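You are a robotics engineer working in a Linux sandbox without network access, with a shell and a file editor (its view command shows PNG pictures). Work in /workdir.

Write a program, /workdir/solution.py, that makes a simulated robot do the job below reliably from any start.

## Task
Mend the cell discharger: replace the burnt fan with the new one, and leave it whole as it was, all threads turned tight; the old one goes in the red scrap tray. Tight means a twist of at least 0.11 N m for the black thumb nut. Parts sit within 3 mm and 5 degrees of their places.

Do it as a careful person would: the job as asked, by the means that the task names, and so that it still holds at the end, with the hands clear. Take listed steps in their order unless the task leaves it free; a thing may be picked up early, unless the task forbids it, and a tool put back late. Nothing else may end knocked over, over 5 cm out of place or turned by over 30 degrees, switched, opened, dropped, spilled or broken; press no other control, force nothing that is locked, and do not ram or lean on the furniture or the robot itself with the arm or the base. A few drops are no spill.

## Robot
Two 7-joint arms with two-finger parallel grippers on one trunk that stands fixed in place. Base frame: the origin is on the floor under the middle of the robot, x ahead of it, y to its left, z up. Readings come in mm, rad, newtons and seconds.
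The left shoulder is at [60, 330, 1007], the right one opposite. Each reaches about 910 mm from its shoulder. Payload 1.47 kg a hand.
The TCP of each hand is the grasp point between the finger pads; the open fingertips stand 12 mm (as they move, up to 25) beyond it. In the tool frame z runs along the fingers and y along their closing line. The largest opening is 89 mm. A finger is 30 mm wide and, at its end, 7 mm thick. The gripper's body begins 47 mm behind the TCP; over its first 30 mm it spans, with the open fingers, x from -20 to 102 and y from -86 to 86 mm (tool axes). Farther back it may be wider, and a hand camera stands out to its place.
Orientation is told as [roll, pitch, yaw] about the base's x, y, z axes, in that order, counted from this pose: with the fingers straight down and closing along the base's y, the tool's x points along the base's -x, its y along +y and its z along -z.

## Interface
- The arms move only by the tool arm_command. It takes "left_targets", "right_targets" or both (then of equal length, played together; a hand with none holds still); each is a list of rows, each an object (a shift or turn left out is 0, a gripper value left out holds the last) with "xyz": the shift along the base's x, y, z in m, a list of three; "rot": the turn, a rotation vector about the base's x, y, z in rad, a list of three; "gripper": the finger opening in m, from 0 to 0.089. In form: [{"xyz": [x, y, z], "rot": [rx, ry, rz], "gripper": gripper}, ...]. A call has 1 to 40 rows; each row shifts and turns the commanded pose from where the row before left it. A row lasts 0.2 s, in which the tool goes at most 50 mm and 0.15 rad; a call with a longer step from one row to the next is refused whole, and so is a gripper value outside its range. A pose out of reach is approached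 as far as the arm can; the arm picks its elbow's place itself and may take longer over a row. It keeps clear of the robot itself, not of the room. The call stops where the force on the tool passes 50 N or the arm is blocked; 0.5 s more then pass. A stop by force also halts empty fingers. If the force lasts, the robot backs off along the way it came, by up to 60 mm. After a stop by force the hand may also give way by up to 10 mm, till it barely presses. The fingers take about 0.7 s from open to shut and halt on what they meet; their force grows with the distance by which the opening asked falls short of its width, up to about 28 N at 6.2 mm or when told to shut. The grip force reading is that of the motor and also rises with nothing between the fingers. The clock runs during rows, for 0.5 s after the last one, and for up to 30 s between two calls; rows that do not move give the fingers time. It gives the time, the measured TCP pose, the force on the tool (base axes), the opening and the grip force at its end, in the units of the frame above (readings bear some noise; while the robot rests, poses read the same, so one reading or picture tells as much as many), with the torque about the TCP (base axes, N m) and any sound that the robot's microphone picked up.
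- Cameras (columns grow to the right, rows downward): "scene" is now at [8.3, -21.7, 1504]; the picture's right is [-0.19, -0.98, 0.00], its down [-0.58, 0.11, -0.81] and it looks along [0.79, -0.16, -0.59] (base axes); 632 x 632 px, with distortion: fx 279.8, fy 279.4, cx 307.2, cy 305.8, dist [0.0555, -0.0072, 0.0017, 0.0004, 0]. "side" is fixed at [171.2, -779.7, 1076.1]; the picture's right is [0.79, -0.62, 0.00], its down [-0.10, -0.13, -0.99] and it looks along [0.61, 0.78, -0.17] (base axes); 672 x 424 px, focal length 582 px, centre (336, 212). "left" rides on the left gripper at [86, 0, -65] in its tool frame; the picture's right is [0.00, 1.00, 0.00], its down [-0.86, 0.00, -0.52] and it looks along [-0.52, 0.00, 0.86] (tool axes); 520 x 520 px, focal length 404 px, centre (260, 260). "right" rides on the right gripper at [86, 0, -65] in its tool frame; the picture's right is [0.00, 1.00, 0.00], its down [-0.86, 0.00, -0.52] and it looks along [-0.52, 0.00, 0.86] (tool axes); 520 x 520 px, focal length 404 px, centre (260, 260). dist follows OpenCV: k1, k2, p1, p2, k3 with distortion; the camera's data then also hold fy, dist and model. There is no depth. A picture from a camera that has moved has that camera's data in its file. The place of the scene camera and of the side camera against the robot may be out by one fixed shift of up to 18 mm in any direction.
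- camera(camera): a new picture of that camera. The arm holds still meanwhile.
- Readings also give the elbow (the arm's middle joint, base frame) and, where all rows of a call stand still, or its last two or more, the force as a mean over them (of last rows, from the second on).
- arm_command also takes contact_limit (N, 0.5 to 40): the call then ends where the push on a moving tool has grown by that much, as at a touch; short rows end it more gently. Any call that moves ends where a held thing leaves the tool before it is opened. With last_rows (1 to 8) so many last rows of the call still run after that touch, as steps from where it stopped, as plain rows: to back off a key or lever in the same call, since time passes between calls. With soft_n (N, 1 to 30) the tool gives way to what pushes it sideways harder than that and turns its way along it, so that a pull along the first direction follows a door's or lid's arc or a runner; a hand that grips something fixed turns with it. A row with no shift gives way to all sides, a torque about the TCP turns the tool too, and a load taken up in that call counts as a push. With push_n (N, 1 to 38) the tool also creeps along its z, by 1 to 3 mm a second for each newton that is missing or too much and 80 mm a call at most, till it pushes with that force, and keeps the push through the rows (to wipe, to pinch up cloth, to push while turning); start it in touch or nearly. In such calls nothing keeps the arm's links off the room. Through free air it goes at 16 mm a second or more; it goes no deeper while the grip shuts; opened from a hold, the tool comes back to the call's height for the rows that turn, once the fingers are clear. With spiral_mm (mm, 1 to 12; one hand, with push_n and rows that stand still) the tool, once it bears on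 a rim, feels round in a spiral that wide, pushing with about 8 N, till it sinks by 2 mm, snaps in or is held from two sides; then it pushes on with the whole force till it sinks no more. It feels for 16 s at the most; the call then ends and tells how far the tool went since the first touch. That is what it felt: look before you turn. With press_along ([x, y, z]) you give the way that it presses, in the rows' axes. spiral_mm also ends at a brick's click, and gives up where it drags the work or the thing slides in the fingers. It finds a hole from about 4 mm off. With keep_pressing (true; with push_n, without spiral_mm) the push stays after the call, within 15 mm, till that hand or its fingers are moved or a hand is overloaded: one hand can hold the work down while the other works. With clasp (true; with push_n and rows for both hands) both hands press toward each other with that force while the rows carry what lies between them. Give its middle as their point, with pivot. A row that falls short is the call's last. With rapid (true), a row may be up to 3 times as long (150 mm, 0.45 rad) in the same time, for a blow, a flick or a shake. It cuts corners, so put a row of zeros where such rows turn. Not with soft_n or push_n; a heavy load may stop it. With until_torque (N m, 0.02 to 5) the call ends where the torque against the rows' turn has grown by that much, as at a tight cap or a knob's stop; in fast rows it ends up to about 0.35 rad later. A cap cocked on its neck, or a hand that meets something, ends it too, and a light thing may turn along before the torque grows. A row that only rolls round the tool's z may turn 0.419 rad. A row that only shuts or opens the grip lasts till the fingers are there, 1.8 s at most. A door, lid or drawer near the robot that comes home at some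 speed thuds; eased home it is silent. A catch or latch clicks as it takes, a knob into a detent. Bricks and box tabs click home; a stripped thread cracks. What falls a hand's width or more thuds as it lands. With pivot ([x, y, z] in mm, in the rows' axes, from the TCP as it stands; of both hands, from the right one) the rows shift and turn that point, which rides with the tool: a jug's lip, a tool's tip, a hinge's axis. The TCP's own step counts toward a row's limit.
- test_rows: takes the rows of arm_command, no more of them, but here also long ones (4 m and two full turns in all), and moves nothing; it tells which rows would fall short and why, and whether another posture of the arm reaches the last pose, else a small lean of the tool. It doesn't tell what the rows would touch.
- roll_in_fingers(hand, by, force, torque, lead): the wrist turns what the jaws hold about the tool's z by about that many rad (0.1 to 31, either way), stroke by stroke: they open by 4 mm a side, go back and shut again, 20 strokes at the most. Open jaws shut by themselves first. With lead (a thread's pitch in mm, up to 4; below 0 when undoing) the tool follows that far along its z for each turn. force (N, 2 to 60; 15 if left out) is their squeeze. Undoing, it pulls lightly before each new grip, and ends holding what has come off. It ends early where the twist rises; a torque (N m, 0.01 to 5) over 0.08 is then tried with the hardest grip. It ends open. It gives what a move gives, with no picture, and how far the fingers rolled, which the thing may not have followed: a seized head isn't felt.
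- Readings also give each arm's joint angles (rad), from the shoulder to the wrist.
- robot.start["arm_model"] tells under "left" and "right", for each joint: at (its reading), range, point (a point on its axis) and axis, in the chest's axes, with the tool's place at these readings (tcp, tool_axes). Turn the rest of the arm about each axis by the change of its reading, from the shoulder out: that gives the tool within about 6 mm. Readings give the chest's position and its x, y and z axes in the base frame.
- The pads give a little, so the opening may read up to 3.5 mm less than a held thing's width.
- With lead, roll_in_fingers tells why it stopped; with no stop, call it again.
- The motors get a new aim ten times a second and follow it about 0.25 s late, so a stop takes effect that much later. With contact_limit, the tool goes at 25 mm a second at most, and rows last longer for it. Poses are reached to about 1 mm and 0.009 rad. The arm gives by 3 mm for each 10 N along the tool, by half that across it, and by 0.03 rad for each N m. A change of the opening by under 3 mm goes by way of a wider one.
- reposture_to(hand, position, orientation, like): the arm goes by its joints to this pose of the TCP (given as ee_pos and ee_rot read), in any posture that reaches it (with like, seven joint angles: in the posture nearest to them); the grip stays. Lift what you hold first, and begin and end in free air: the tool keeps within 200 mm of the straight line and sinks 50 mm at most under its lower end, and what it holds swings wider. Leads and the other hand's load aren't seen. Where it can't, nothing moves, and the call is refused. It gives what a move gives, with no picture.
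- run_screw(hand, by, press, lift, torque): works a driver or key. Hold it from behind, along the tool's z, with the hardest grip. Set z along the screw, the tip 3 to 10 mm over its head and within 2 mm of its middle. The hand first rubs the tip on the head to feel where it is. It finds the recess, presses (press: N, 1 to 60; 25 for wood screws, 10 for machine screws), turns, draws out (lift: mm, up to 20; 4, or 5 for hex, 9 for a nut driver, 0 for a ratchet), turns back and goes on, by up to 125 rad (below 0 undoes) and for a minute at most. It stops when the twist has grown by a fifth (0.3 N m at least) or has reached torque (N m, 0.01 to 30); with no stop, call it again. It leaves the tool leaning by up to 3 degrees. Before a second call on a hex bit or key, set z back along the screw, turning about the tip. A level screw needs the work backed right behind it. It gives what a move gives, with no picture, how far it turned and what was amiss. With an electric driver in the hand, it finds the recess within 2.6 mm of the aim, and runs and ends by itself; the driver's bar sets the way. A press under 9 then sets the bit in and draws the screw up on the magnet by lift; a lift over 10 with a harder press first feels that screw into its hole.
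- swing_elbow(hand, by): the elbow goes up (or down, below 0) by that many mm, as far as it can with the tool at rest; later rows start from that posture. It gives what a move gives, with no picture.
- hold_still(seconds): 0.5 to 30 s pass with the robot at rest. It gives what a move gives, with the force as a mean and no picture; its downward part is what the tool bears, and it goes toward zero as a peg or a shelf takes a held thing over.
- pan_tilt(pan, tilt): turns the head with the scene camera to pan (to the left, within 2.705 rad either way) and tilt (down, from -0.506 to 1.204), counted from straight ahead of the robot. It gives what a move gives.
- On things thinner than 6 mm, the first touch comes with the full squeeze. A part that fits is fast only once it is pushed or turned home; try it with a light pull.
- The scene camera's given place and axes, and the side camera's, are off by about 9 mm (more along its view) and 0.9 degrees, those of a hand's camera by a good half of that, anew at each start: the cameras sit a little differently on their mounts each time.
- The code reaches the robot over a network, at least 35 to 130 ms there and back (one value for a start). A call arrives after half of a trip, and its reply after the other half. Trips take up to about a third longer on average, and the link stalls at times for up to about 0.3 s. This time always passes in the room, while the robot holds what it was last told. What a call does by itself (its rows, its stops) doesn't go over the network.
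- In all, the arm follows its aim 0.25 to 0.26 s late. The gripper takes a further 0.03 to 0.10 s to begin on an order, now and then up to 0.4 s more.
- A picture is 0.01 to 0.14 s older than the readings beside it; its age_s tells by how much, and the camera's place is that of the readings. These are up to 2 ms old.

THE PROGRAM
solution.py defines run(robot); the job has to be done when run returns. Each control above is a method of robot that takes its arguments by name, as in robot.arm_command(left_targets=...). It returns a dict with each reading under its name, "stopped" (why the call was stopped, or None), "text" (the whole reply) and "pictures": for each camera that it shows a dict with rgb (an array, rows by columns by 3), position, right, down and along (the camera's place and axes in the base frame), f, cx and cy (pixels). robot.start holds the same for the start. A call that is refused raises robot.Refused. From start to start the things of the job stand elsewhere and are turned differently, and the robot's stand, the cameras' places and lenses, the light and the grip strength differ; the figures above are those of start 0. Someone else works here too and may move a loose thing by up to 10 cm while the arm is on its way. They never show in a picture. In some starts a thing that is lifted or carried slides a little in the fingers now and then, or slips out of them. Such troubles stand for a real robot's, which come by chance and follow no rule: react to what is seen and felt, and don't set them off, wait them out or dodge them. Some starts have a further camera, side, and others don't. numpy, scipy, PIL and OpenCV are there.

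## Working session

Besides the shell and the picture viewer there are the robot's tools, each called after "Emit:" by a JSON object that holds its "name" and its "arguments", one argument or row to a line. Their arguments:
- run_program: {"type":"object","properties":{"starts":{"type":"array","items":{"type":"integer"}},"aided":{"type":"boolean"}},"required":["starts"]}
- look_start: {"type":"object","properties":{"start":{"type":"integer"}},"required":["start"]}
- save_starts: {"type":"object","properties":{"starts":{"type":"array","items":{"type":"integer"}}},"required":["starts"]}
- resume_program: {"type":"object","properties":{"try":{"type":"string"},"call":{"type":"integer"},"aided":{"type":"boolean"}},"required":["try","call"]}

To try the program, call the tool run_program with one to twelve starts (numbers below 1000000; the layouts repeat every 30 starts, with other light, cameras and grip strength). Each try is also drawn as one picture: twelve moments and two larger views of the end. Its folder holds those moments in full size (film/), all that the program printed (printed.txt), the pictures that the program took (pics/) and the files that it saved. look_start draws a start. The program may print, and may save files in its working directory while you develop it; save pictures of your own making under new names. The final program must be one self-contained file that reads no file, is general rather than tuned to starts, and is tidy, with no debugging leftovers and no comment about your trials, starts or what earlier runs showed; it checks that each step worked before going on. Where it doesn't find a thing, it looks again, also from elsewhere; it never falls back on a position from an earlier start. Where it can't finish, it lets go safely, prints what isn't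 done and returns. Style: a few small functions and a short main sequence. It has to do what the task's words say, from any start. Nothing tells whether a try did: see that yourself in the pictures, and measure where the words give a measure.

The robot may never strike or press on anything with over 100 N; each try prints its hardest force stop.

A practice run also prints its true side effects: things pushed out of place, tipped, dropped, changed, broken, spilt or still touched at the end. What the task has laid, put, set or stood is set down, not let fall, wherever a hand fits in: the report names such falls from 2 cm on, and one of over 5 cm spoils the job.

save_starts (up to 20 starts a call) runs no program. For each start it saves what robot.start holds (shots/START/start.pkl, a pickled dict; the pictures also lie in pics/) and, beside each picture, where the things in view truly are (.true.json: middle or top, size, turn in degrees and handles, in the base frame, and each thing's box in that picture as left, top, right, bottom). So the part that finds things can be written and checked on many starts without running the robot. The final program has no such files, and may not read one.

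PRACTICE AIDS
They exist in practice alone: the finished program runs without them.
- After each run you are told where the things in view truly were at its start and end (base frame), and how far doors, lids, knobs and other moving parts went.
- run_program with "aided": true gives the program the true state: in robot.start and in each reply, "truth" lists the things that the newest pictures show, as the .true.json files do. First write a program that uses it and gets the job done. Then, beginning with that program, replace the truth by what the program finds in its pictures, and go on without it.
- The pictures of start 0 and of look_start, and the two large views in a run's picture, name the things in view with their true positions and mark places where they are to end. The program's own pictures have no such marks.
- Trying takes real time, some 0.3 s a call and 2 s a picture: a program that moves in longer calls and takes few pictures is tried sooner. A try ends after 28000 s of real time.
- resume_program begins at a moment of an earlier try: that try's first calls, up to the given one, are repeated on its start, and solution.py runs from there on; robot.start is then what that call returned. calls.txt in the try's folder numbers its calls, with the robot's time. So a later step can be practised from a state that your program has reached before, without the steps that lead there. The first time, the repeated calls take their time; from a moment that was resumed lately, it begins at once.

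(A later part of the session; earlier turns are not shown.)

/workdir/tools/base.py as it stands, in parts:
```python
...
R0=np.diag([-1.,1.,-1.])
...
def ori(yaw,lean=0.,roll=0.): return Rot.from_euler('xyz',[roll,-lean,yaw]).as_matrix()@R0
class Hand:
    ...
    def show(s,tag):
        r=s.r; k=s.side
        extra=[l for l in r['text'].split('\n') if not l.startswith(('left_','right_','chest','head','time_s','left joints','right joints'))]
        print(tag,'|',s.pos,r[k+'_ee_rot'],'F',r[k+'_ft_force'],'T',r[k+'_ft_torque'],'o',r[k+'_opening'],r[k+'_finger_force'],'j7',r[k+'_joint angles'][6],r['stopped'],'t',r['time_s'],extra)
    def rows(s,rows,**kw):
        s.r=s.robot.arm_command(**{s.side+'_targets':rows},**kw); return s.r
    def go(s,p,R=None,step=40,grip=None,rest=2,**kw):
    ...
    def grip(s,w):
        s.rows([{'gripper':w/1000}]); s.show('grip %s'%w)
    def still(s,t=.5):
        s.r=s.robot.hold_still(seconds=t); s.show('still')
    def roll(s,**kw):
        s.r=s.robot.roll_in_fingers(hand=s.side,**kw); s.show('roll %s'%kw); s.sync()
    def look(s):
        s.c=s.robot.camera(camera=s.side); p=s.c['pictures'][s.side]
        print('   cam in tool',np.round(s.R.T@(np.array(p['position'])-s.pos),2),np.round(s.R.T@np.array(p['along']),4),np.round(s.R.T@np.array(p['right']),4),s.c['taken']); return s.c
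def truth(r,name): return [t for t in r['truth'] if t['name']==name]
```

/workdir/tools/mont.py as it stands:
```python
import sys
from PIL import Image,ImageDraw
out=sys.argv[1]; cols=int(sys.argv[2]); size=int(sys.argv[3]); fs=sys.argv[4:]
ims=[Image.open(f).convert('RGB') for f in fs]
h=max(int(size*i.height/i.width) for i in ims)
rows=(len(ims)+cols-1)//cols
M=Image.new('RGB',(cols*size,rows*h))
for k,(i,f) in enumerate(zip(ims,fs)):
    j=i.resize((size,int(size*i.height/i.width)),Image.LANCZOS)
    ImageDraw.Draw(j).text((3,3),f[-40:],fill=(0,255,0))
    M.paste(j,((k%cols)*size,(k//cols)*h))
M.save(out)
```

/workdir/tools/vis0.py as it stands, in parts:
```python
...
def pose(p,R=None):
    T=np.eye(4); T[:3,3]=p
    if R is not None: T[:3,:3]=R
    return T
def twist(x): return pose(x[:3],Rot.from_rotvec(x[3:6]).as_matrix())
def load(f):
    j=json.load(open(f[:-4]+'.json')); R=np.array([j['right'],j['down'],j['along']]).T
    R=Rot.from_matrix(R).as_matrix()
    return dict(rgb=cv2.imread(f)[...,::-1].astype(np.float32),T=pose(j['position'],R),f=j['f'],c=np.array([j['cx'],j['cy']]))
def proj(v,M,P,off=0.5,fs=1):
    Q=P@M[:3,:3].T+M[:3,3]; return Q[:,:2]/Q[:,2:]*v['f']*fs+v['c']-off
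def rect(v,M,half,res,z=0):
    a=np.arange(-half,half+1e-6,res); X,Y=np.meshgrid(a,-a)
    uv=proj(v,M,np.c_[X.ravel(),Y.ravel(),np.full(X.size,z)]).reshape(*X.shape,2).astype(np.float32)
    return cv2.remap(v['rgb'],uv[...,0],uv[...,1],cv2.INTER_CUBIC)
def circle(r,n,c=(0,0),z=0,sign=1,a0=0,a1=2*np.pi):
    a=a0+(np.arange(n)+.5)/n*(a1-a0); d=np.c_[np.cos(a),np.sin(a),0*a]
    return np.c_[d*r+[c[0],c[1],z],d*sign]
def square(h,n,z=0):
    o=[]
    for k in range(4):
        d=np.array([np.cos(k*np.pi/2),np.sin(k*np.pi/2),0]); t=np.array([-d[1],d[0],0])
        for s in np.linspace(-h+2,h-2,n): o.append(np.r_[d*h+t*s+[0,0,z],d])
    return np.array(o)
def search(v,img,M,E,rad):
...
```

View /workdir/v/a.png

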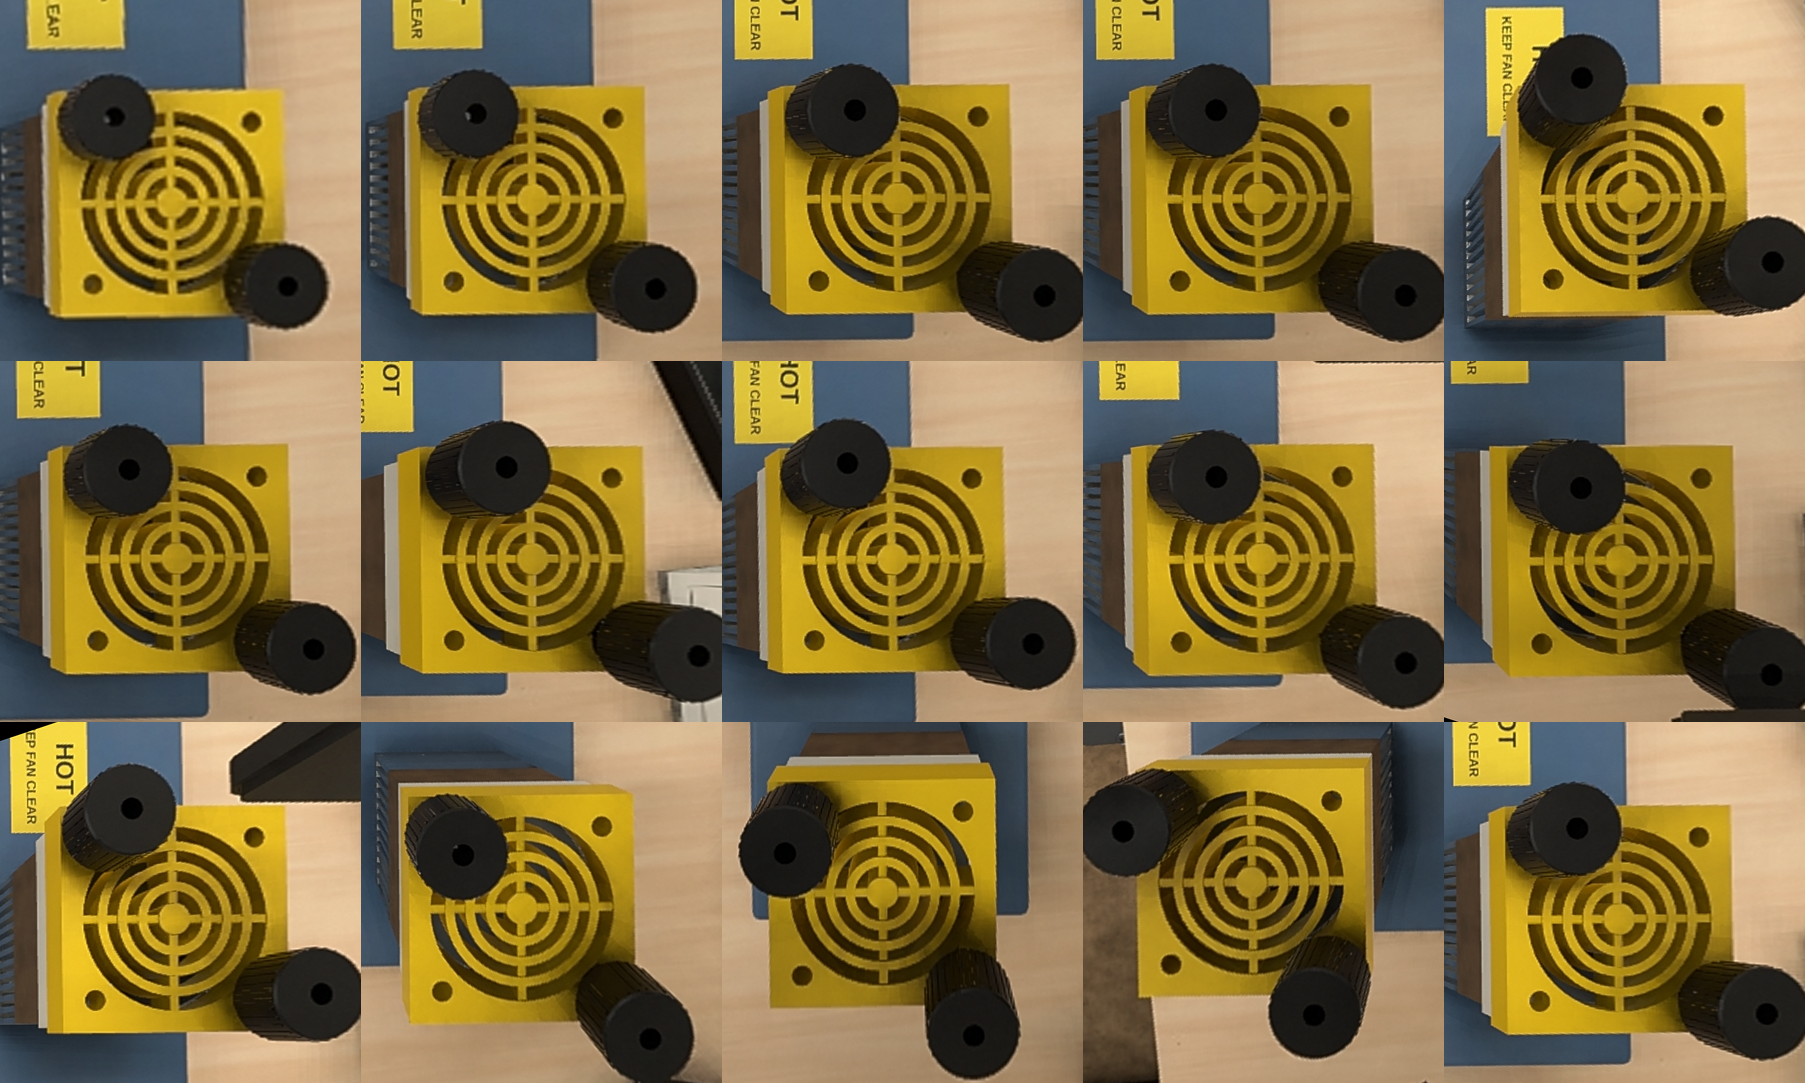

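```bash
cd /workdir; cat > tools/c1.py <<'E'
import sys; sys.path.insert(0,'tools')
from vis0 import *
np.set_printoptions(precision=2,suppress=True,linewidth=200)
fs=sorted(glob.glob('runs/005_start0/pics/*_right.png'))[1:16]
V=[load(f) for f in fs]
G=pose([676,-83,848],Rot.from_euler('z',-5,degrees=True).as_matrix())
RAD=[(3.5,1),(7,-1),(9,1),(12,-1),(14,1),(17,-1),(19,1),(22.7,-1)]
def model():
    E=[square(28,24)]; ids=[np.zeros(96)]
    for j,(r,sg) in enumerate(RAD):
        for k in range(4):
            m=2.2/r; c=circle(r,int(2+r*.6),sign=sg,a0=k*np.pi/2+m,a1=(k+1)*np.pi/2-m); E.append(c); ids.append(np.full(len(c),j+1))
    for c in((20,20),(-20,-20)): E.append(circle(2.5,16,c,sign=-1)); ids.append(np.full(16,9))
    return np.vstack(E),np.concatenate(ids)
E,ids=model()
def hidden(M,P):
    c=np.linalg.inv(M)[:3,3]; h=np.zeros(len(P),bool)
    for n in((-20,20),(20,-20)):
        for z in np.linspace(0,14,8):
            q=P+(c-P)*((z-P[:,2])/(c[2]-P[:,2]))[:,None]; h|=np.hypot(q[:,0]-n[0],q[:,1]-n[1])<11.5
    return h
a=np.arange(-28,28.01,.5); X,Y=np.meshgrid(a,-a); r=np.hypot(X,Y)
tm=np.ones_like(r)
for i in range(4): tm[(r>RAD[2*i][0])&(r<RAD[2*i+1][0])&(abs(X)>1)&(abs(Y)>1)]=0
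tm=tm.astype(np.float32)[10:-10,10:-10]
Ms=[];obs=[];rr=[]
for v in V:
    img=v['rgb']@np.array([.5,.5,-.5],np.float32); v['img']=img
    M=np.linalg.inv(v['T'])@G
    R=rect(v,M,45,.5)@np.array([.5,.5,-.5],np.float32); R-=cv2.GaussianBlur(R,(0,0),4)
    c=cv2.matchTemplate(R,tm-cv2.GaussianBlur(tm,(0,0),4),cv2.TM_CCOEFF_NORMED); i,j=np.unravel_index(c.argmax(),c.shape); h=(c.shape[0]-1)/2
    M=M@pose([(j-h)*.5,-(i-h)*.5,0])
    for rad in(3,2,1.5,1.5):
        k=~hidden(M,E[:,:3]); e=E[k]
        q,n,w=search(v,img,M,e,rad)
        f=lambda x:((proj(v,M@twist(x),e[:,:3])-q)*n).sum(1)
        s=least_squares(f,np.zeros(6),loss='cauchy',f_scale=.4); M=M@twist(s.x)
    sc=((proj(v,M,e[:,:3]+.1*e[:,3:])-proj(v,M,e[:,:3]))*n).sum(1)*10
    rr.append([np.median((-s.fun/sc)[ids[k]==j]) for j in range(10)])
    W=v['T']@M
    print(round(c.max(),2),W[:3,3],Rot.from_matrix(W[:3,:3]).as_euler('xyz',degrees=True),np.median(abs(s.fun)).round(2))
    Ms.append(M); obs.append((e,q,n))
print(np.array(rr).mean(0),np.array(rr).std(0))
import pickle; pickle.dump((V,Ms,obs),open('v/c1.pkl','wb'))
def res(x,full=False):
    Gx=G@twist([x[6],x[7],x[8],x[10],x[11],x[9]]); o=[]
    for v,(e,q,n) in zip(V,obs):
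        o.append(((proj(v,np.linalg.inv(v['T']@twist(x[:6]))@Gx,e[:,:3],fs=1+x[12])-q)*n).sum(1))
    return np.concatenate(o)
s=least_squares(res,np.zeros(13),loss='soft_l1',f_scale=.5); x=s.x; print(x[:3],np.degrees(x[3:6]),x[6:9],np.degrees(x[9:12]),x[12]*100)
for v,M in zip(V,Ms):
    W=v['T']@twist(x[:6])@M; print(W[:3,3],Rot.from_matrix(W[:3,:3]).as_euler('xyz',degrees=True))
E
python3 tools/c1.py
```

```text
0.73 [672.4  -88.41 850.17] [-0.88  0.83 -4.63] 0.28
0.74 [672.46 -87.46 850.21] [-0.81  0.92 -4.61] 0.32
0.69 [673.16 -87.18 849.97] [-0.64  0.55 -4.59] 0.37
0.7 [673.26 -87.22 849.88] [-0.71  0.41 -4.56] 0.38
0.71 [676.6  -88.07 849.75] [-0.7   0.11 -4.52] 0.41
0.69 [673.36 -87.02 850.24] [-0.55  0.64 -4.49] 0.35
0.73 [672.86 -87.12 848.69] [-0.62  0.39 -4.67] 0.35
0.76 [672.87 -87.27 848.59] [-0.63  0.55 -4.52] 0.39
0.63 [673.13 -86.66 850.95] [-0.73  0.58 -4.72] 0.37
0.63 [673.33 -87.04 849.96] [-0.41  0.36 -4.42] 0.38
0.74 [672.93 -87.19 849.64] [-0.61  0.56 -4.49] 0.39
0.67 [670.39 -83.22 849.47] [ 0.01  0.94 -4.53] 0.36
0.69 [671.48 -79.   849.72] [ 0.51  0.5  -4.38] 0.4
0.73 [674.37 -76.81 849.75] [ 0.78  0.42 -4.53] 0.39
0.68 [673.   -86.84 849.79] [-0.66  0.47 -4.57] 0.37
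[-0.06  0.41  0.2   0.15  0.21  0.15  0.21  0.14  0.01  0.03] [0.1  0.01 0.03 0.02 0.02 0.02 0.03 0.02 0.02 0.03]
[4.47 0.48 3.12] [-0.43  0.35  0.42] [ 0.31  0.85 -0.1 ] [0.29 0.1  0.22] -0.1373438955767709
[676.13 -82.15 848.54] [-0.33  0.45 -4.81]
[676.15 -82.09 848.36] [-0.29  0.49 -4.79]
[676.39 -82.27 848.09] [-0.12  0.12 -4.77]
[676.49 -82.31 848.  ] [-0.19 -0.02 -4.73]
[676.47 -82.19 847.93] [-0.02  0.05 -4.7 ]
[676.24 -82.11 848.13] [-0.08  0.21 -4.76]
[676.54 -82.14 847.53] [-0.08 -0.04 -4.71]
[676.16 -81.98 847.99] [-0.11  0.18 -4.8 ]
[676.39 -82.26 848.  ] [-0.21  0.12 -4.79]
[676.45 -82.14 847.88] [ 0.11 -0.07 -4.6 ]
[676.23 -82.31 848.08] [-0.09  0.13 -4.66]
[676.16 -82.12 847.64] [ 0.06  0.27 -4.71]
[676.39 -82.21 847.86] [ 0.08 -0.02 -4.56]
[676.45 -82.31 847.92] [ 0.13  0.25 -4.71]
[676.23 -81.92 847.97] [-0.14  0.04 -4.74]
```

```bash
cd /workdir; python3 - <<'E'
s=open('tools/base.py').read()
s=s.replace("""print(tag,'|',s.pos,r[k+'_ee_rot'],'F',r[k+'_ft_force'],'T',r[k+'_ft_torque'],'o',r[k+'_opening'],r[k+'_finger_force'],'j7',r[k+'_joint angles'][6],r['stopped'],'t',r['time_s'],extra)""",
"""print(tag,'|',s.pos,r[k+'_ee_rot'],'F',r[k+'_ft_force'],'T',r[k+'_ft_torque'],'o',r[k+'_opening'],r[k+'_finger_force'],'j7',r[k+'_joint angles'][6],'t',r['time_s'],extra or r['stopped'])""")
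a=s.index("    def look(s):"); b=s.index("def truth")
s=s[:a]+"""    def look(s):
        s.c=s.robot.camera(camera=s.side); p=s.c['pictures'][s.side]
        C=Rot.from_matrix(np.array([p['right'],p['down'],p['along']]).T).as_matrix()
        s.tR=C@np.array([[0,1,0],[-.8560,0,-.5170],[-.5170,0,.8560]]); s.tp=np.array(p['position'])-s.tR@[86.1,.35,-64.75]
        print('   true tcp',s.tp.round(2),Rot.from_matrix(s.tR@R0).as_euler('xyz').round(4)); return s.c
    def fine(s,p,R,n=5,tol=.25):
        for i in range(n):
            s.look(); e=np.array(p)-s.tp; w=Rot.from_matrix(R@s.tR.T).as_rotvec()
            if np.linalg.norm(e)<tol and np.linalg.norm(w)<.004: break
            s.go(s.cp+e,Rot.from_rotvec(w).as_matrix()@s.cR,rest=1)
"""+s[b:]
open('tools/base.py','w').write(s)
E
cat tools/base.py > solution.py; cat >> solution.py <<'E'
def run(robot):
    H=Hand(robot,'right')
    H.go([658,-60.6,877],ori(-.4))
    H.fine([658.03,-60.56,876],ori(-.4),8)
    H.grip(0); H.look()
    H.roll(by=-6.28,force=30,lead=-.7); H.look(); print(truth(H.c,'black thumb nut'))
    H.roll(by=-6.28,force=30,lead=-.7); H.look(); print(truth(H.c,'black thumb nut'))
E
tail -3 runs/005_start0/calls.txt
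```

```text
56 80.7 s camera
57 81.9 s arm_command
58 82.0 s camera
```

Emit:
{"name": "resume_program", "arguments": {
  "try": "runs/005_start0",
  "call": 57,
  "aided": true
}}

```text
start 0: the program ran to its end; ended at 157 s after 23 calls; force stops 0; side effects: none; picture: runs/006_start0/film.png
truly, at the start (base frame, mm): cell discharger middle [678.0, -58.0, 798.0], turned -95.0 degrees; new fan middle [793.0, -269.0, 750.0], turned 75.0 degrees; dust filter middle [676.0, -83.0, 836.0], turned -95.0 degrees; fan guard middle [676.0, -83.0, 844.0], turned -95.0 degrees; black thumb nut middle [658.0, -61.0, 855.0], turned -95.0 degrees; black thumb nut middle [694.0, -104.0, 855.0], turned -95.0 degrees; burnt fan middle [676.0, -83.0, 822.0], turned -95.0 degrees; scrap top [703.0, 132.0, 744.0], turned -68.0 degrees; red scrap tray middle [703.0, 132.0, 754.0], turned -68.0 degrees
truly, at the end (base frame, mm): cell discharger middle [678.0, -58.0, 798.0], turned -95.0 degrees; new fan middle [793.0, -269.0, 750.0], turned 75.0 degrees; dust filter middle [676.0, -83.0, 836.0], turned -95.0 degrees; fan guard middle [676.0, -83.0, 844.0], turned -95.0 degrees; black thumb nut middle [658.0, -61.0, 856.0], turned -91.0 degrees; black thumb nut middle [694.0, -104.0, 855.0], turned -95.0 degrees; burnt fan middle [676.0, -83.0, 822.0], turned -95.0 degrees; scrap top [703.0, 132.0, 744.0], turned -68.0 degrees; red scrap tray middle [703.0, 132.0, 754.0], turned -68.0 degrees; new carbon filter middle [931.0, 14.0, 745.0], turned 20.0 degrees; discharger leaflet middle [949.0, -267.0, 873.0], turned -90.0 degrees
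22 875.73] [-0.005  -0.0067 -0.3987]
go [659.4 -60.5 874.3] | [657.8 -60.3 875.8] [0.002, 0.004, -0.408] F [0.5, 0.9, -0.4] T [-0.01, -0.03, -0.01] o 35.8 0.0 j7 -2.128 t 86.1 None
   true tcp [657.7  -60.18 875.81] [ 0.0016  0.004  -0.408 ]
go [659.7 -60.9 874.5] | [657.4 -61.3 876.7] [0.002, 0.003, -0.4] F [0.6, -0.3, -1.0] T [0.0, 0.01, -0.03] o 35.8 0.1 j7 -2.138 t 87.3 None
   true tcp [657.51 -61.26 876.9 ] [ 0.0016  0.004  -0.3988]
go [660.2 -60.2 873.6] | [658.1 -60.6 876.4] [-0.005, -0.007, -0.399] F [0.5, 0.4, -0.6] T [0.03, -0.02, -0.01] o 35.8 0.0 j7 -2.129 t 88.4 None
   true tcp [658.18 -60.76 876.35] [-0.0051 -0.007  -0.3992]
go [660.1 -60.  873.3] | [657.1 -60.5 875.3] [0.001, 0.004, -0.4] F [-0.5, 0.6, 0.1] T [0.01, 0.0, 0.0] o 35.8 0.2 j7 -2.135 t 89.6 None
   true tcp [657.02 -60.36 875.12] [ 0.0016  0.0039 -0.3988]
go [661.1 -60.2 874.1] | [657.9 -61.9 875.7] [0.003, -0.005, -0.401] F [-0.5, -0.3, 0.2] T [-0.01, 0.01, 0.0] o 35.8 0.1 j7 -2.133 t 90.7 None
   true tcp [658.15 -61.49 875.63] [ 0.0035 -0.0045 -0.3992]
go [660.9 -59.3 874.5] | [658.7 -60.2 875.4] [0.002, 0.003, -0.399] F [-0.2, 0.2, 0.4] T [0.0, 0.03, 0.01] o 35.8 0.0 j7 -2.136 t 91.9 None
grip 0 | [657.9 -60.9 875.7] [-0.007, 0.004, -0.401] F [-2.3, -1.0, 0.6] T [0.02, 0.06, -0.06] o 18.8 27.5 j7 -2.135 t 93.1 None
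   true tcp [658.06 -60.83 875.8 ] [-0.0054  0.0041 -0.4008]
roll {'by': -6.28, 'force': 30, 'lead': -0.7} | [657.8 -61.1 875.8] [0.0, -0.002, -0.405] F [0.2, 0.2, -0.6] T [0.0, -0.01, 0.0] o 28.6 0.1 j7 -2.129 t 125.0 ['fingers rolled: -6.283', 'strokes: 3']
   true tcp [657.98 -60.91 876.  ] [ 3.000e-04 -1.700e-03 -4.029e-01]
[{'name': 'black thumb nut', 'centre': [658.0, -61.0, 856.0], 'size': [20.0, 20.0, 14.0], 'yaw': -92.0, 'tilt': 0, 'foot_top_z': [849.0, 863.0]}, {'name': 'black thumb nut', 'centre': [694.0, -104.0, 855.0], 'size': [20.0, 20.0, 14.0], 'yaw': -95.0, 'tilt': 0, 'foot_top_z': [848.0, 862.0]}]
roll {'by': -6.28, 'force': 30, 'lead': -0.7} | [657.6 -61.  877.2] [0.003, -0.005, -0.407] F [-0.4, -0.4, 0.0] T [-0.02, 0.01, -0.01] o 28.6 0.1 j7 -2.124 t 156.5 ['fingers rolled: -6.283', 'strokes: 3']
   true tcp [657.64 -60.9  877.05] [ 0.0042 -0.0046 -0.4061]
[{'name': 'black thumb nut', 'centre': [658.0, -61.0, 856.0], 'size': [20.0, 20.0, 14.0], 'yaw': -91.0, 'tilt': 0, 'foot_top_z': [849.0, 863.0]}, {'name': 'black thumb nut', 'centre': [694.0, -104.0, 855.0], 'size': [20.0, 20.0, 14.0], 'yaw': -95.0, 'tilt': 0, 'foot_top_z': [848.0, 862.0]}]
```

```bash
cd /workdir; cat $(ls -d runs/* | tail -1)/printed.txt | cut -c1-600 | head -19
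```

```text
go [658.  -60.6 877. ] | [656.9 -60.8 879.2] [0.002, 0.004, -0.401] F [-0.4, 0.0, -0.2] T [-0.03, -0.01, 0.0] o 35.8 0.2 j7 -2.136 t 82.6 None
   true tcp [656.93 -60.56 878.93] [ 0.0015  0.0037 -0.3987]
go [659.1 -60.6 874.1] | [658.1 -61.  876.2] [0.002, 0.003, -0.4] F [0.3, 0.3, -0.2] T [-0.02, 0.02, 0.02] o 35.8 0.1 j7 -2.138 t 83.8 None
   true tcp [658.12 -60.97 876.03] [ 0.0016  0.0037 -0.3989]
go [659.  -60.2 874. ] | [657.7 -60.2 875.6] [-0.005, -0.007, -0.4] F [0.0, 0.4, 0.3] T [0.01, -0.01, -0.01] o 35.8 0.0 j7 -2.129 t 84.9 None
   true tcp [657.68 -60.22 875.73] [-0.005  -0.0067 -0.3987]
go [659.4 -60.5 874.3] | [657.8 -60.3 875.8] [0.002, 0.004, -0.408] F [0.5, 0.9, -0.4] T [-0.01, -0.03, -0.01] o 35.8 0.0 j7 -2.128 t 86.1 None
   true tcp [657.7  -60.18 875.81] [ 0.0016  0.004  -0.408 ]
go [659.7 -60.9 874.5] | [657.4 -61.3 876.7] [0.002, 0.003, -0.4] F [0.6, -0.3, -1.0] T [0.0, 0.01, -0.03] o 35.8 0.1 j7 -2.138 t 87.3 None
   true tcp [657.51 -61.26 876.9 ] [ 0.0016  0.004  -0.3988]
go [660.2 -60.2 873.6] | [658.1 -60.6 876.4] [-0.005, -0.007, -0.399] F [0.5, 0.4, -0.6] T [0.03, -0.02, -0.01] o 35.8 0.0 j7 -2.129 t 88.4 None
   true tcp [658.18 -60.76 876.35] [-0.0051 -0.007  -0.3992]
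go [660.1 -60.  873.3] | [657.1 -60.5 875.3] [0.001, 0.004, -0.4] F [-0.5, 0.6, 0.1] T [0.01, 0.0, 0.0] o 35.8 0.2 j7 -2.135 t 89.6 None
   true tcp [657.02 -60.36 875.12] [ 0.0016  0.0039 -0.3988]
go [661.1 -60.2 874.1] | [657.9 -61.9 875.7] [0.003, -0.005, -0.401] F [-0.5, -0.3, 0.2] T [-0.01, 0.01, 0.0] o 35.8 0.1 j7 -2.133 t 90.7 None
   true tcp [658.15 -61.49 875.63] [ 0.0035 -0.0045 -0.3992]
go [660.9 -59.3 874.5] | [658.7 -60.2 875.4] [0.002, 0.003, -0.399] F [-0.2, 0.2, 0.4] T [0.0, 0.03, 0.01] o 35.8 0.0 j7 -2.136 t 91.9 None
grip 0 | [657.9 -60.9 875.7] [-0.007, 0.004, -0.401] F [-2.3, -1.0, 0.6] T [0.02, 0.06, -0.06] o 18.8 27.5 j7 -2.135 t 93.1 None
   true tcp [658.06 -60.83 875.8 ] [-0.0054  0.0041 -0.4008]
```

```bash
cd /workdir; cat tools/base.py > solution.py; cat >> solution.py <<'E'
def run(robot):
    H=Hand(robot,'right')
    for k in range(4):
        H.roll(by=-31,force=30,lead=-.7); H.look(); print(truth(H.c,'black thumb nut')[0])
        if H.r['right_opening']<22: break
    H.go(H.cp+[0,0,12],step=3); H.look()
    H.go([600,-260,H.cp[2]+10]); H.look()
    H.go([600,-260,785]); H.look()
    H.go([600,-260,760],step=2,contact_limit=3,rest=0); H.still(); H.look()
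    H.grip(34); H.look()
    H.go(H.cp+[0,0,25]); H.look()
    H.go(H.cp+[0,0,110]);
    H.go([694.6,-103.7,900],ori(-.4)); H.look()
    H.go([694.6,-103.7,876])
    for i in range(6):
        H.look(); e=np.array([694.57,-103.74,876])-H.tp
        H.go(H.cp+e*.7,rest=1)
    H.look()
E
tail -3 runs/006_start0/calls.txt
```

```text
78 125.1 s camera
79 156.5 s roll_in_fingers
80 156.7 s camera
```

Emit:
{"name": "resume_program", "arguments": {
  "try": "runs/006_start0",
  "call": 79,
  "aided": true
}}

```text
start 0: the program ran to its end; ended at 296 s after 34 calls; force stops 0; side effects: none; picture: runs/007_start0/film.png
truly, at the start (base frame, mm): cell discharger middle [678.0, -58.0, 798.0], turned -95.0 degrees; new fan middle [793.0, -269.0, 750.0], turned 75.0 degrees; dust filter middle [676.0, -83.0, 836.0], turned -95.0 degrees; fan guard middle [676.0, -83.0, 844.0], turned -95.0 degrees; black thumb nut middle [658.0, -61.0, 855.0], turned -95.0 degrees; black thumb nut middle [694.0, -104.0, 855.0], turned -95.0 degrees; burnt fan middle [676.0, -83.0, 822.0], turned -95.0 degrees; scrap top [703.0, 132.0, 744.0], turned -68.0 degrees; red scrap tray middle [703.0, 132.0, 754.0], turned -68.0 degrees
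truly, at the end (base frame, mm): cell discharger middle [677.0, -58.0, 798.0], turned -95.0 degrees; new fan middle [793.0, -269.0, 750.0], turned 75.0 degrees; dust filter middle [676.0, -83.0, 836.0], turned -95.0 degrees; fan guard middle [676.0, -83.0, 844.0], turned -95.0 degrees; black thumb nut middle [600.0, -261.0, 747.0], turned -51.0 degrees; black thumb nut middle [694.0, -104.0, 855.0], turned -95.0 degrees; burnt fan middle [675.0, -83.0, 822.0], turned -95.0 degrees; scrap top [703.0, 132.0, 744.0], turned -68.0 degrees; red scrap tray middle [703.0, 132.0, 754.0], turned -68.0 degrees; new carbon filter middle [931.0, 14.0, 745.0], turned 20.0 degrees; discharger leaflet middle [949.0, -267.0, 873.0], turned -90.0 degrees
w's line, as far along as the tool got"]
still | [ 600.3 -260.9  768.7] [0.007, -0.014, 0.293] F [-1.4, -0.6, -0.2] T [-0.02, -0.03, 0.03] o 18.2 27.1 j7 -2.925 t 281.3 None
   true tcp [ 600.47 -260.89  768.61] [ 0.0071 -0.0134  0.2952]
grip 34 | [ 600.3 -260.8  768.7] [0.007, -0.014, 0.293] F [0.5, -0.2, 0.0] T [0.02, 0.04, 0.02] o 33.5 0.0 j7 -2.925 t 282.5 None
   true tcp [ 600.47 -260.89  768.62] [ 0.0072 -0.0135  0.2952]
go [ 600.5 -260.1  793.6] | [ 600.3 -260.4  793.5] [0.007, -0.014, 0.293] F [0.4, 0.0, 0.6] T [0.0, 0.0, 0.01] o 33.5 0.1 j7 -2.95 t 283.9 None
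   true tcp [ 600.36 -260.39  793.5 ] [ 0.0074 -0.0134  0.295 ]
go [ 600.5 -260.1  903.6] | [ 601.9 -257.8  904.1] [0.007, -0.014, 0.293] F [0.1, -0.2, -0.7] T [0.0, -0.01, 0.01] o 33.5 0.1 j7 -3.054 t 285.6 None
go [ 694.6 -103.7  900. ] | [ 691.2 -100.9  900.5] [0.002, 0.0, -0.402] F [0.1, 0.2, 0.0] T [0.02, 0.03, -0.01] o 33.5 0.1 j7 -2.187 t 287.7 None
   true tcp [ 691.35 -100.49  900.57] [ 1.600e-03 -3.000e-04 -3.992e-01]
go [ 694.6 -103.7  876. ] | [ 690.8 -101.1  874.8] [0.002, 0.0, -0.4] F [-0.1, 0.5, -0.1] T [0.02, 0.0, -0.05] o 33.5 0.1 j7 -2.178 t 289.0 None
   true tcp [ 691.06 -100.93  874.85] [ 0.0017 -0.     -0.3986]
go [ 697.1 -105.7  876.8] | [ 694.8 -103.6  875.9] [0.002, 0.0, -0.4] F [-1.4, 0.5, -0.5] T [0.02, 0.0, -0.03] o 33.5 0.1 j7 -2.187 t 290.2 None
   true tcp [ 694.45 -103.6   875.77] [ 1.700e-03 -2.000e-04 -3.993e-01]
go [ 697.1 -105.8  877. ] | [ 694.2 -104.5  875.6] [0.002, 0.0, -0.4] F [-0.3, -0.2, 0.2] T [-0.03, 0.0, -0.03] o 33.5 0.1 j7 -2.187 t 291.3 None
   true tcp [ 694.36 -104.38  875.72] [ 2.100e-03  3.000e-04 -3.983e-01]
go [ 697.3 -105.3  877.2] | [ 695.4 -104.8  876.6] [0.002, 0.0, -0.4] F [1.0, 0.8, -0.4] T [-0.03, -0.02, -0.01] o 33.5 0.1 j7 -2.189 t 292.5 None
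   true tcp [ 695.36 -104.54  876.65] [ 0.002   0.     -0.3988]
go [ 696.7 -104.8  876.7] | [ 695.3 -103.9  875.5] [0.002, 0.0, -0.4] F [0.6, -0.5, 0.3] T [0.03, -0.02, 0.04] o 33.5 0.0 j7 -2.189 t 293.6 None
   true tcp [ 695.35 -103.58  875.56] [ 1.70e-03 -2.00e-04 -3.99e-01]
go [ 696.2 -104.9  877. ] | [ 695.  -103.9  876.8] [0.002, 0.0, -0.4] F [-0.4, 0.0, 0.4] T [-0.03, 0.06, -0.02] o 33.5 0.1 j7 -2.189 t 294.8 None
   true tcp [ 695.47 -103.92  877.05] [ 0.0021 -0.     -0.3986]
go [ 695.6 -104.7  876.3] | [ 694.8 -105.2  875.8] [0.002, 0.0, -0.4] F [-0.4, 0.1, 0.7] T [-0.02, -0.02, 0.03] o 33.5 0.1 j7 -2.189 t 296.0 None
   true tcp [ 694.96 -105.04  875.95] [ 0.0019 -0.     -0.3987]
```

```bash
cd /workdir; cat $(ls -d runs/* | tail -1)/printed.txt | cut -c1-600 | head -24
```

```text
roll {'by': -31, 'force': 30, 'lead': -0.7} | [657.6 -61.2 879.5] [0.0, -0.017, 0.291] F [0.2, -0.7, 0.1] T [-0.05, -0.01, -0.01] o 28.6 0.1 j7 -2.777 t 227.3 ['fingers rolled: -16.406', 'strokes: 6']
   true tcp [657.74 -61.17 879.78] [ 2.000e-04 -1.650e-02  2.928e-01]
{'name': 'black thumb nut', 'centre': [657.0, -61.0, 858.0], 'size': [20.0, 20.0, 14.0], 'yaw': 129.0, 'tilt': 0, 'foot_top_z': [851.0, 865.0]}
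roll {'by': -31, 'force': 30, 'lead': -0.7} | [657.1 -61.6 885.5] [0.007, -0.014, 0.293] F [-0.5, 0.4, 0.5] T [-0.03, 0.0, 0.05] o 18.2 27.7 j7 -2.784 t 270.9 ['fingers rolled: -9.425', 'strokes: 4', 'stopped: it has come off its thread and is still held']
   true tcp [657.61 -61.68 885.47] [ 0.0076 -0.0141  0.2948]
{'name': 'black thumb nut', 'centre': [657.0, -62.0, 864.0], 'size': [20.0, 20.0, 14.0], 'yaw': -51.0, 'tilt': 0, 'foot_top_z': [857.0, 871.0]}
go [657.1 -61.6 897.5] | [657.  -62.5 897.8] [0.007, -0.014, 0.293] F [-0.2, -0.3, 0.2] T [0.0, -0.01, 0.0] o 18.2 28.1 j7 -2.789 t 272.9 None
   true tcp [657.29 -62.52 897.93] [ 0.0074 -0.0137  0.2947]
go [ 600.  -260.   907.5] | [ 599.1 -260.8  907.6] [0.007, -0.014, 0.295] F [-0.5, 0.8, 0.1] T [-0.03, 0.06, 0.0] o 18.2 27.9 j7 -3.063 t 275.3 None
   true tcp [ 599.48 -260.38  907.44] [ 0.0077 -0.0137  0.2948]
go [ 600 -260  785] | [ 599.6 -260.2  783.4] [0.007, -0.014, 0.293] F [0.1, 0.6, -0.2] T [0.01, 0.05, -0.01] o 18.2 28.0 j7 -2.939 t 277.2 None
   true tcp [ 599.78 -260.5   783.53] [ 0.0076 -0.0136  0.2947]
go [ 600 -260  760] | [ 600.5 -260.1  768.6] [0.007, -0.014, 0.293] F [-0.3, -1.2, 0.4] T [0.01, 0.02, 0.01] o 18.2 28.4 j7 -2.923 t 280.2 ["stopped in row 11 (right hand): the force on the tool changed by as much as was asked; the commanded pose now lies on the row's line, as far along as the tool got"]
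still | [ 600.3 -260.9  768.7] [0.007, -0.014, 0.293] F [-1.4, -0.6, -0.2] T [-0.02, -0.03, 0.03] o 18.2 27.1 j7 -2.925 t 281.3 None
   true tcp [ 600.47 -260.89  768.61] [ 0.0071 -0.0134  0.2952]
grip 34 | [ 600.3 -260.8  768.7] [0.007, -0.014, 0.293] F [0.5, -0.2, 0.0] T [0.02, 0.04, 0.02] o 33.5 0.0 j7 -2.925 t 282.5 None
   true tcp [ 600.47 -260.89  768.62] [ 0.0072 -0.0135  0.2952]
go [ 600.5 -260.1  793.6] | [ 600.3 -260.4  793.5] [0.007, -0.014, 0.293] F [0.4, 0.0, 0.6] T [0.0, 0.0, 0.01] o 33.5 0.1 j7 -2.95 t 283.9 None
   true tcp [ 600.36 -260.39  793.5 ] [ 0.0074 -0.0134  0.295 ]
go [ 600.5 -260.1  903.6] | [ 601.9 -257.8  904.1] [0.007, -0.014, 0.293] F [0.1, -0.2, -0.7] T [0.0, -0.01, 0.01] o 33.5 0.1 j7 -3.054 t 285.6 None
go [ 694.6 -103.7  900. ] | [ 691.2 -100.9  900.5] [0.002, 0.0, -0.402] F [0.1, 0.2, 0.0] T [0.02, 0.03, -0.01] o 33.5 0.1 j7 -2.187 t 287.7 None
   true tcp [ 691.35 -100.49  900.57] [ 1.600e-03 -3.000e-04 -3.992e-01]
go [ 694.6 -103.7  876. ] | [ 690.8 -101.1  874.8] [0.002, 0.0, -0.4] F [-0.1, 0.5, -0.1] T [0.02, 0.0, -0.05] o 33.5 0.1 j7 -2.178 t 289.0 None
   true tcp [ 691.06 -100.93  874.85] [ 0.0017 -0.     -0.3986]
```

```bash
cd /workdir; ls runs/007_start0/pics | tr '\n' ' '; python3 tools/mont.py v/a.png 4 480 $(ls runs/007_start0/pics/*_right.png | tail -n 16 | head -9 | grep -v xx | sed -n '1p;2p;3p;4p;5p;7p;8p;9p')
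```

```text
103_right.json 103_right.png 106_right.json 106_right.png 108_right.json 108_right.png 110_right.json 110_right.png 112_right.json 112_right.png 115_right.json 115_right.png 117_right.json 117_right.png 119_right.json 119_right.png 123_right.json 123_right.png 125_right.json 125_right.png 127_right.json 127_right.png 129_right.json 129_right.png 131_right.json 131_right.png 133_right.json 133_right.png 135_right.json 135_right.png 137_right.json 137_right.png 
```

View /workdir/v/a.png

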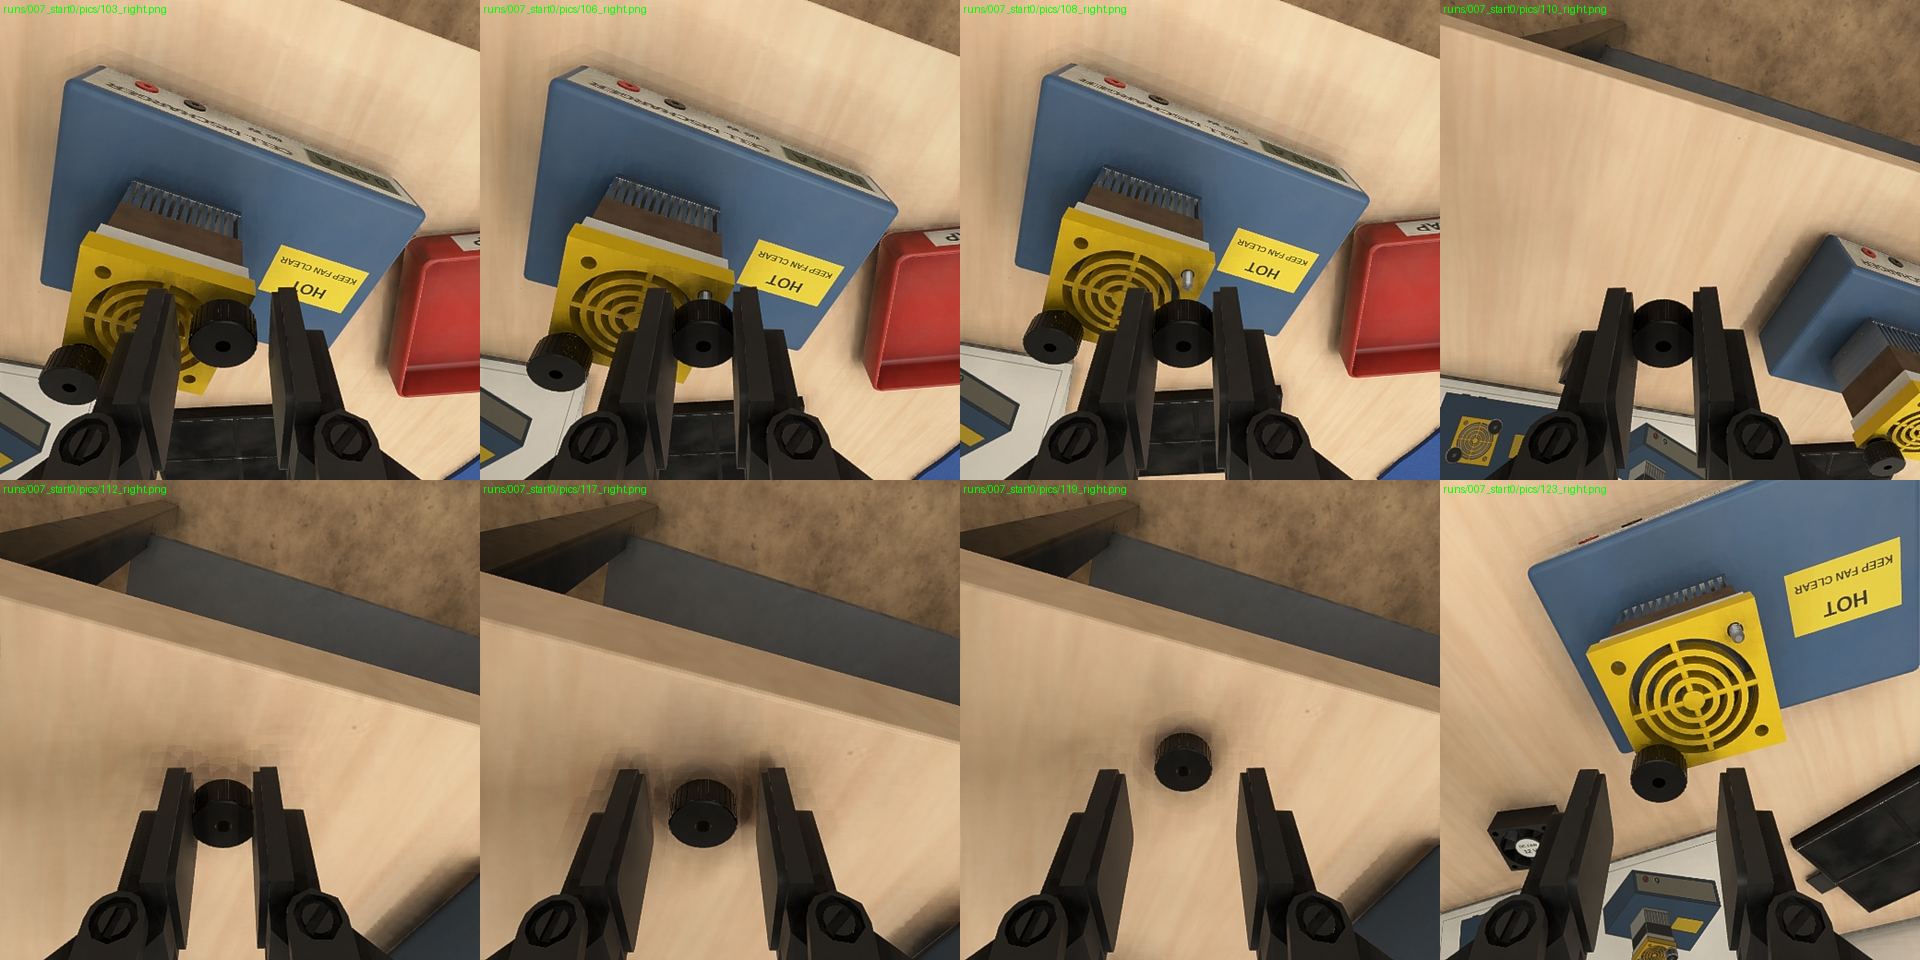

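```bash
cd /workdir; cat tools/base.py > solution.py; cat >> solution.py <<'E'
def run(robot):
    L=Hand(robot,'left'); H=Hand(robot,'right')
    L.go([330,400,1090])
    def look():
        H.look(); print('TRUTH',H.c['truth'])
    H.go([500,-330,1120],ori(-.1)); look()
    H.go([500,-80,1120],ori(0)); look()
    g=np.array(truth(H.c,'fan guard')[0]['centre']); yaw=np.radians(truth(H.c,'fan guard')[0]['yaw']+90)
    H.go([g[0]-40,g[1],980],ori(-.2)); look()
    for dy,lean,roll in ((-.2,0,0),(0,.35,0),(-.2,.1,.3),(-1.2,0,0),(-2.2,0,0),(-3.1,-.35,0)):
        H.go([g[0],g[1],895],ori(dy,lean,roll),step=45); look()
    H.go([g[0],g[1],895],ori(-1.6))
    H.go([g[0],g[1],885],ori(-.6))
    P=[]
    for k in range(6):
        H.rows([{'xyz':[0,0,-.0001]},{'xyz':[0,0,0]}]); P.append(H.pos-H.cp)
    for k in range(6):
        H.rows([{'xyz':[.0005*(-1)**k,0,0]},{'xyz':[0,0,0]}]); P.append(H.pos-H.cp)
    for k in range(4):
        H.rows([{'xyz':[0,0,-.001]}]*2); P.append(H.pos-H.cp)
    for k in range(4):
        H.rows([{'xyz':[0,0,.001]}]*2,contact_limit=5); P.append(H.pos-H.cp)
    print('POS',np.round(P,1).tolist())
    H.go([g[0]-30,g[1],950],ori(-.2))
    f=np.array(truth(H.c,'new fan')[0]['centre'])
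    H.go([f[0]-60,f[1],950],ori(-.2,.05)); look()
    H.go([f[0]-50,f[1],880],ori(-.2,.05)); look()
E
```

```text
(no output)
```

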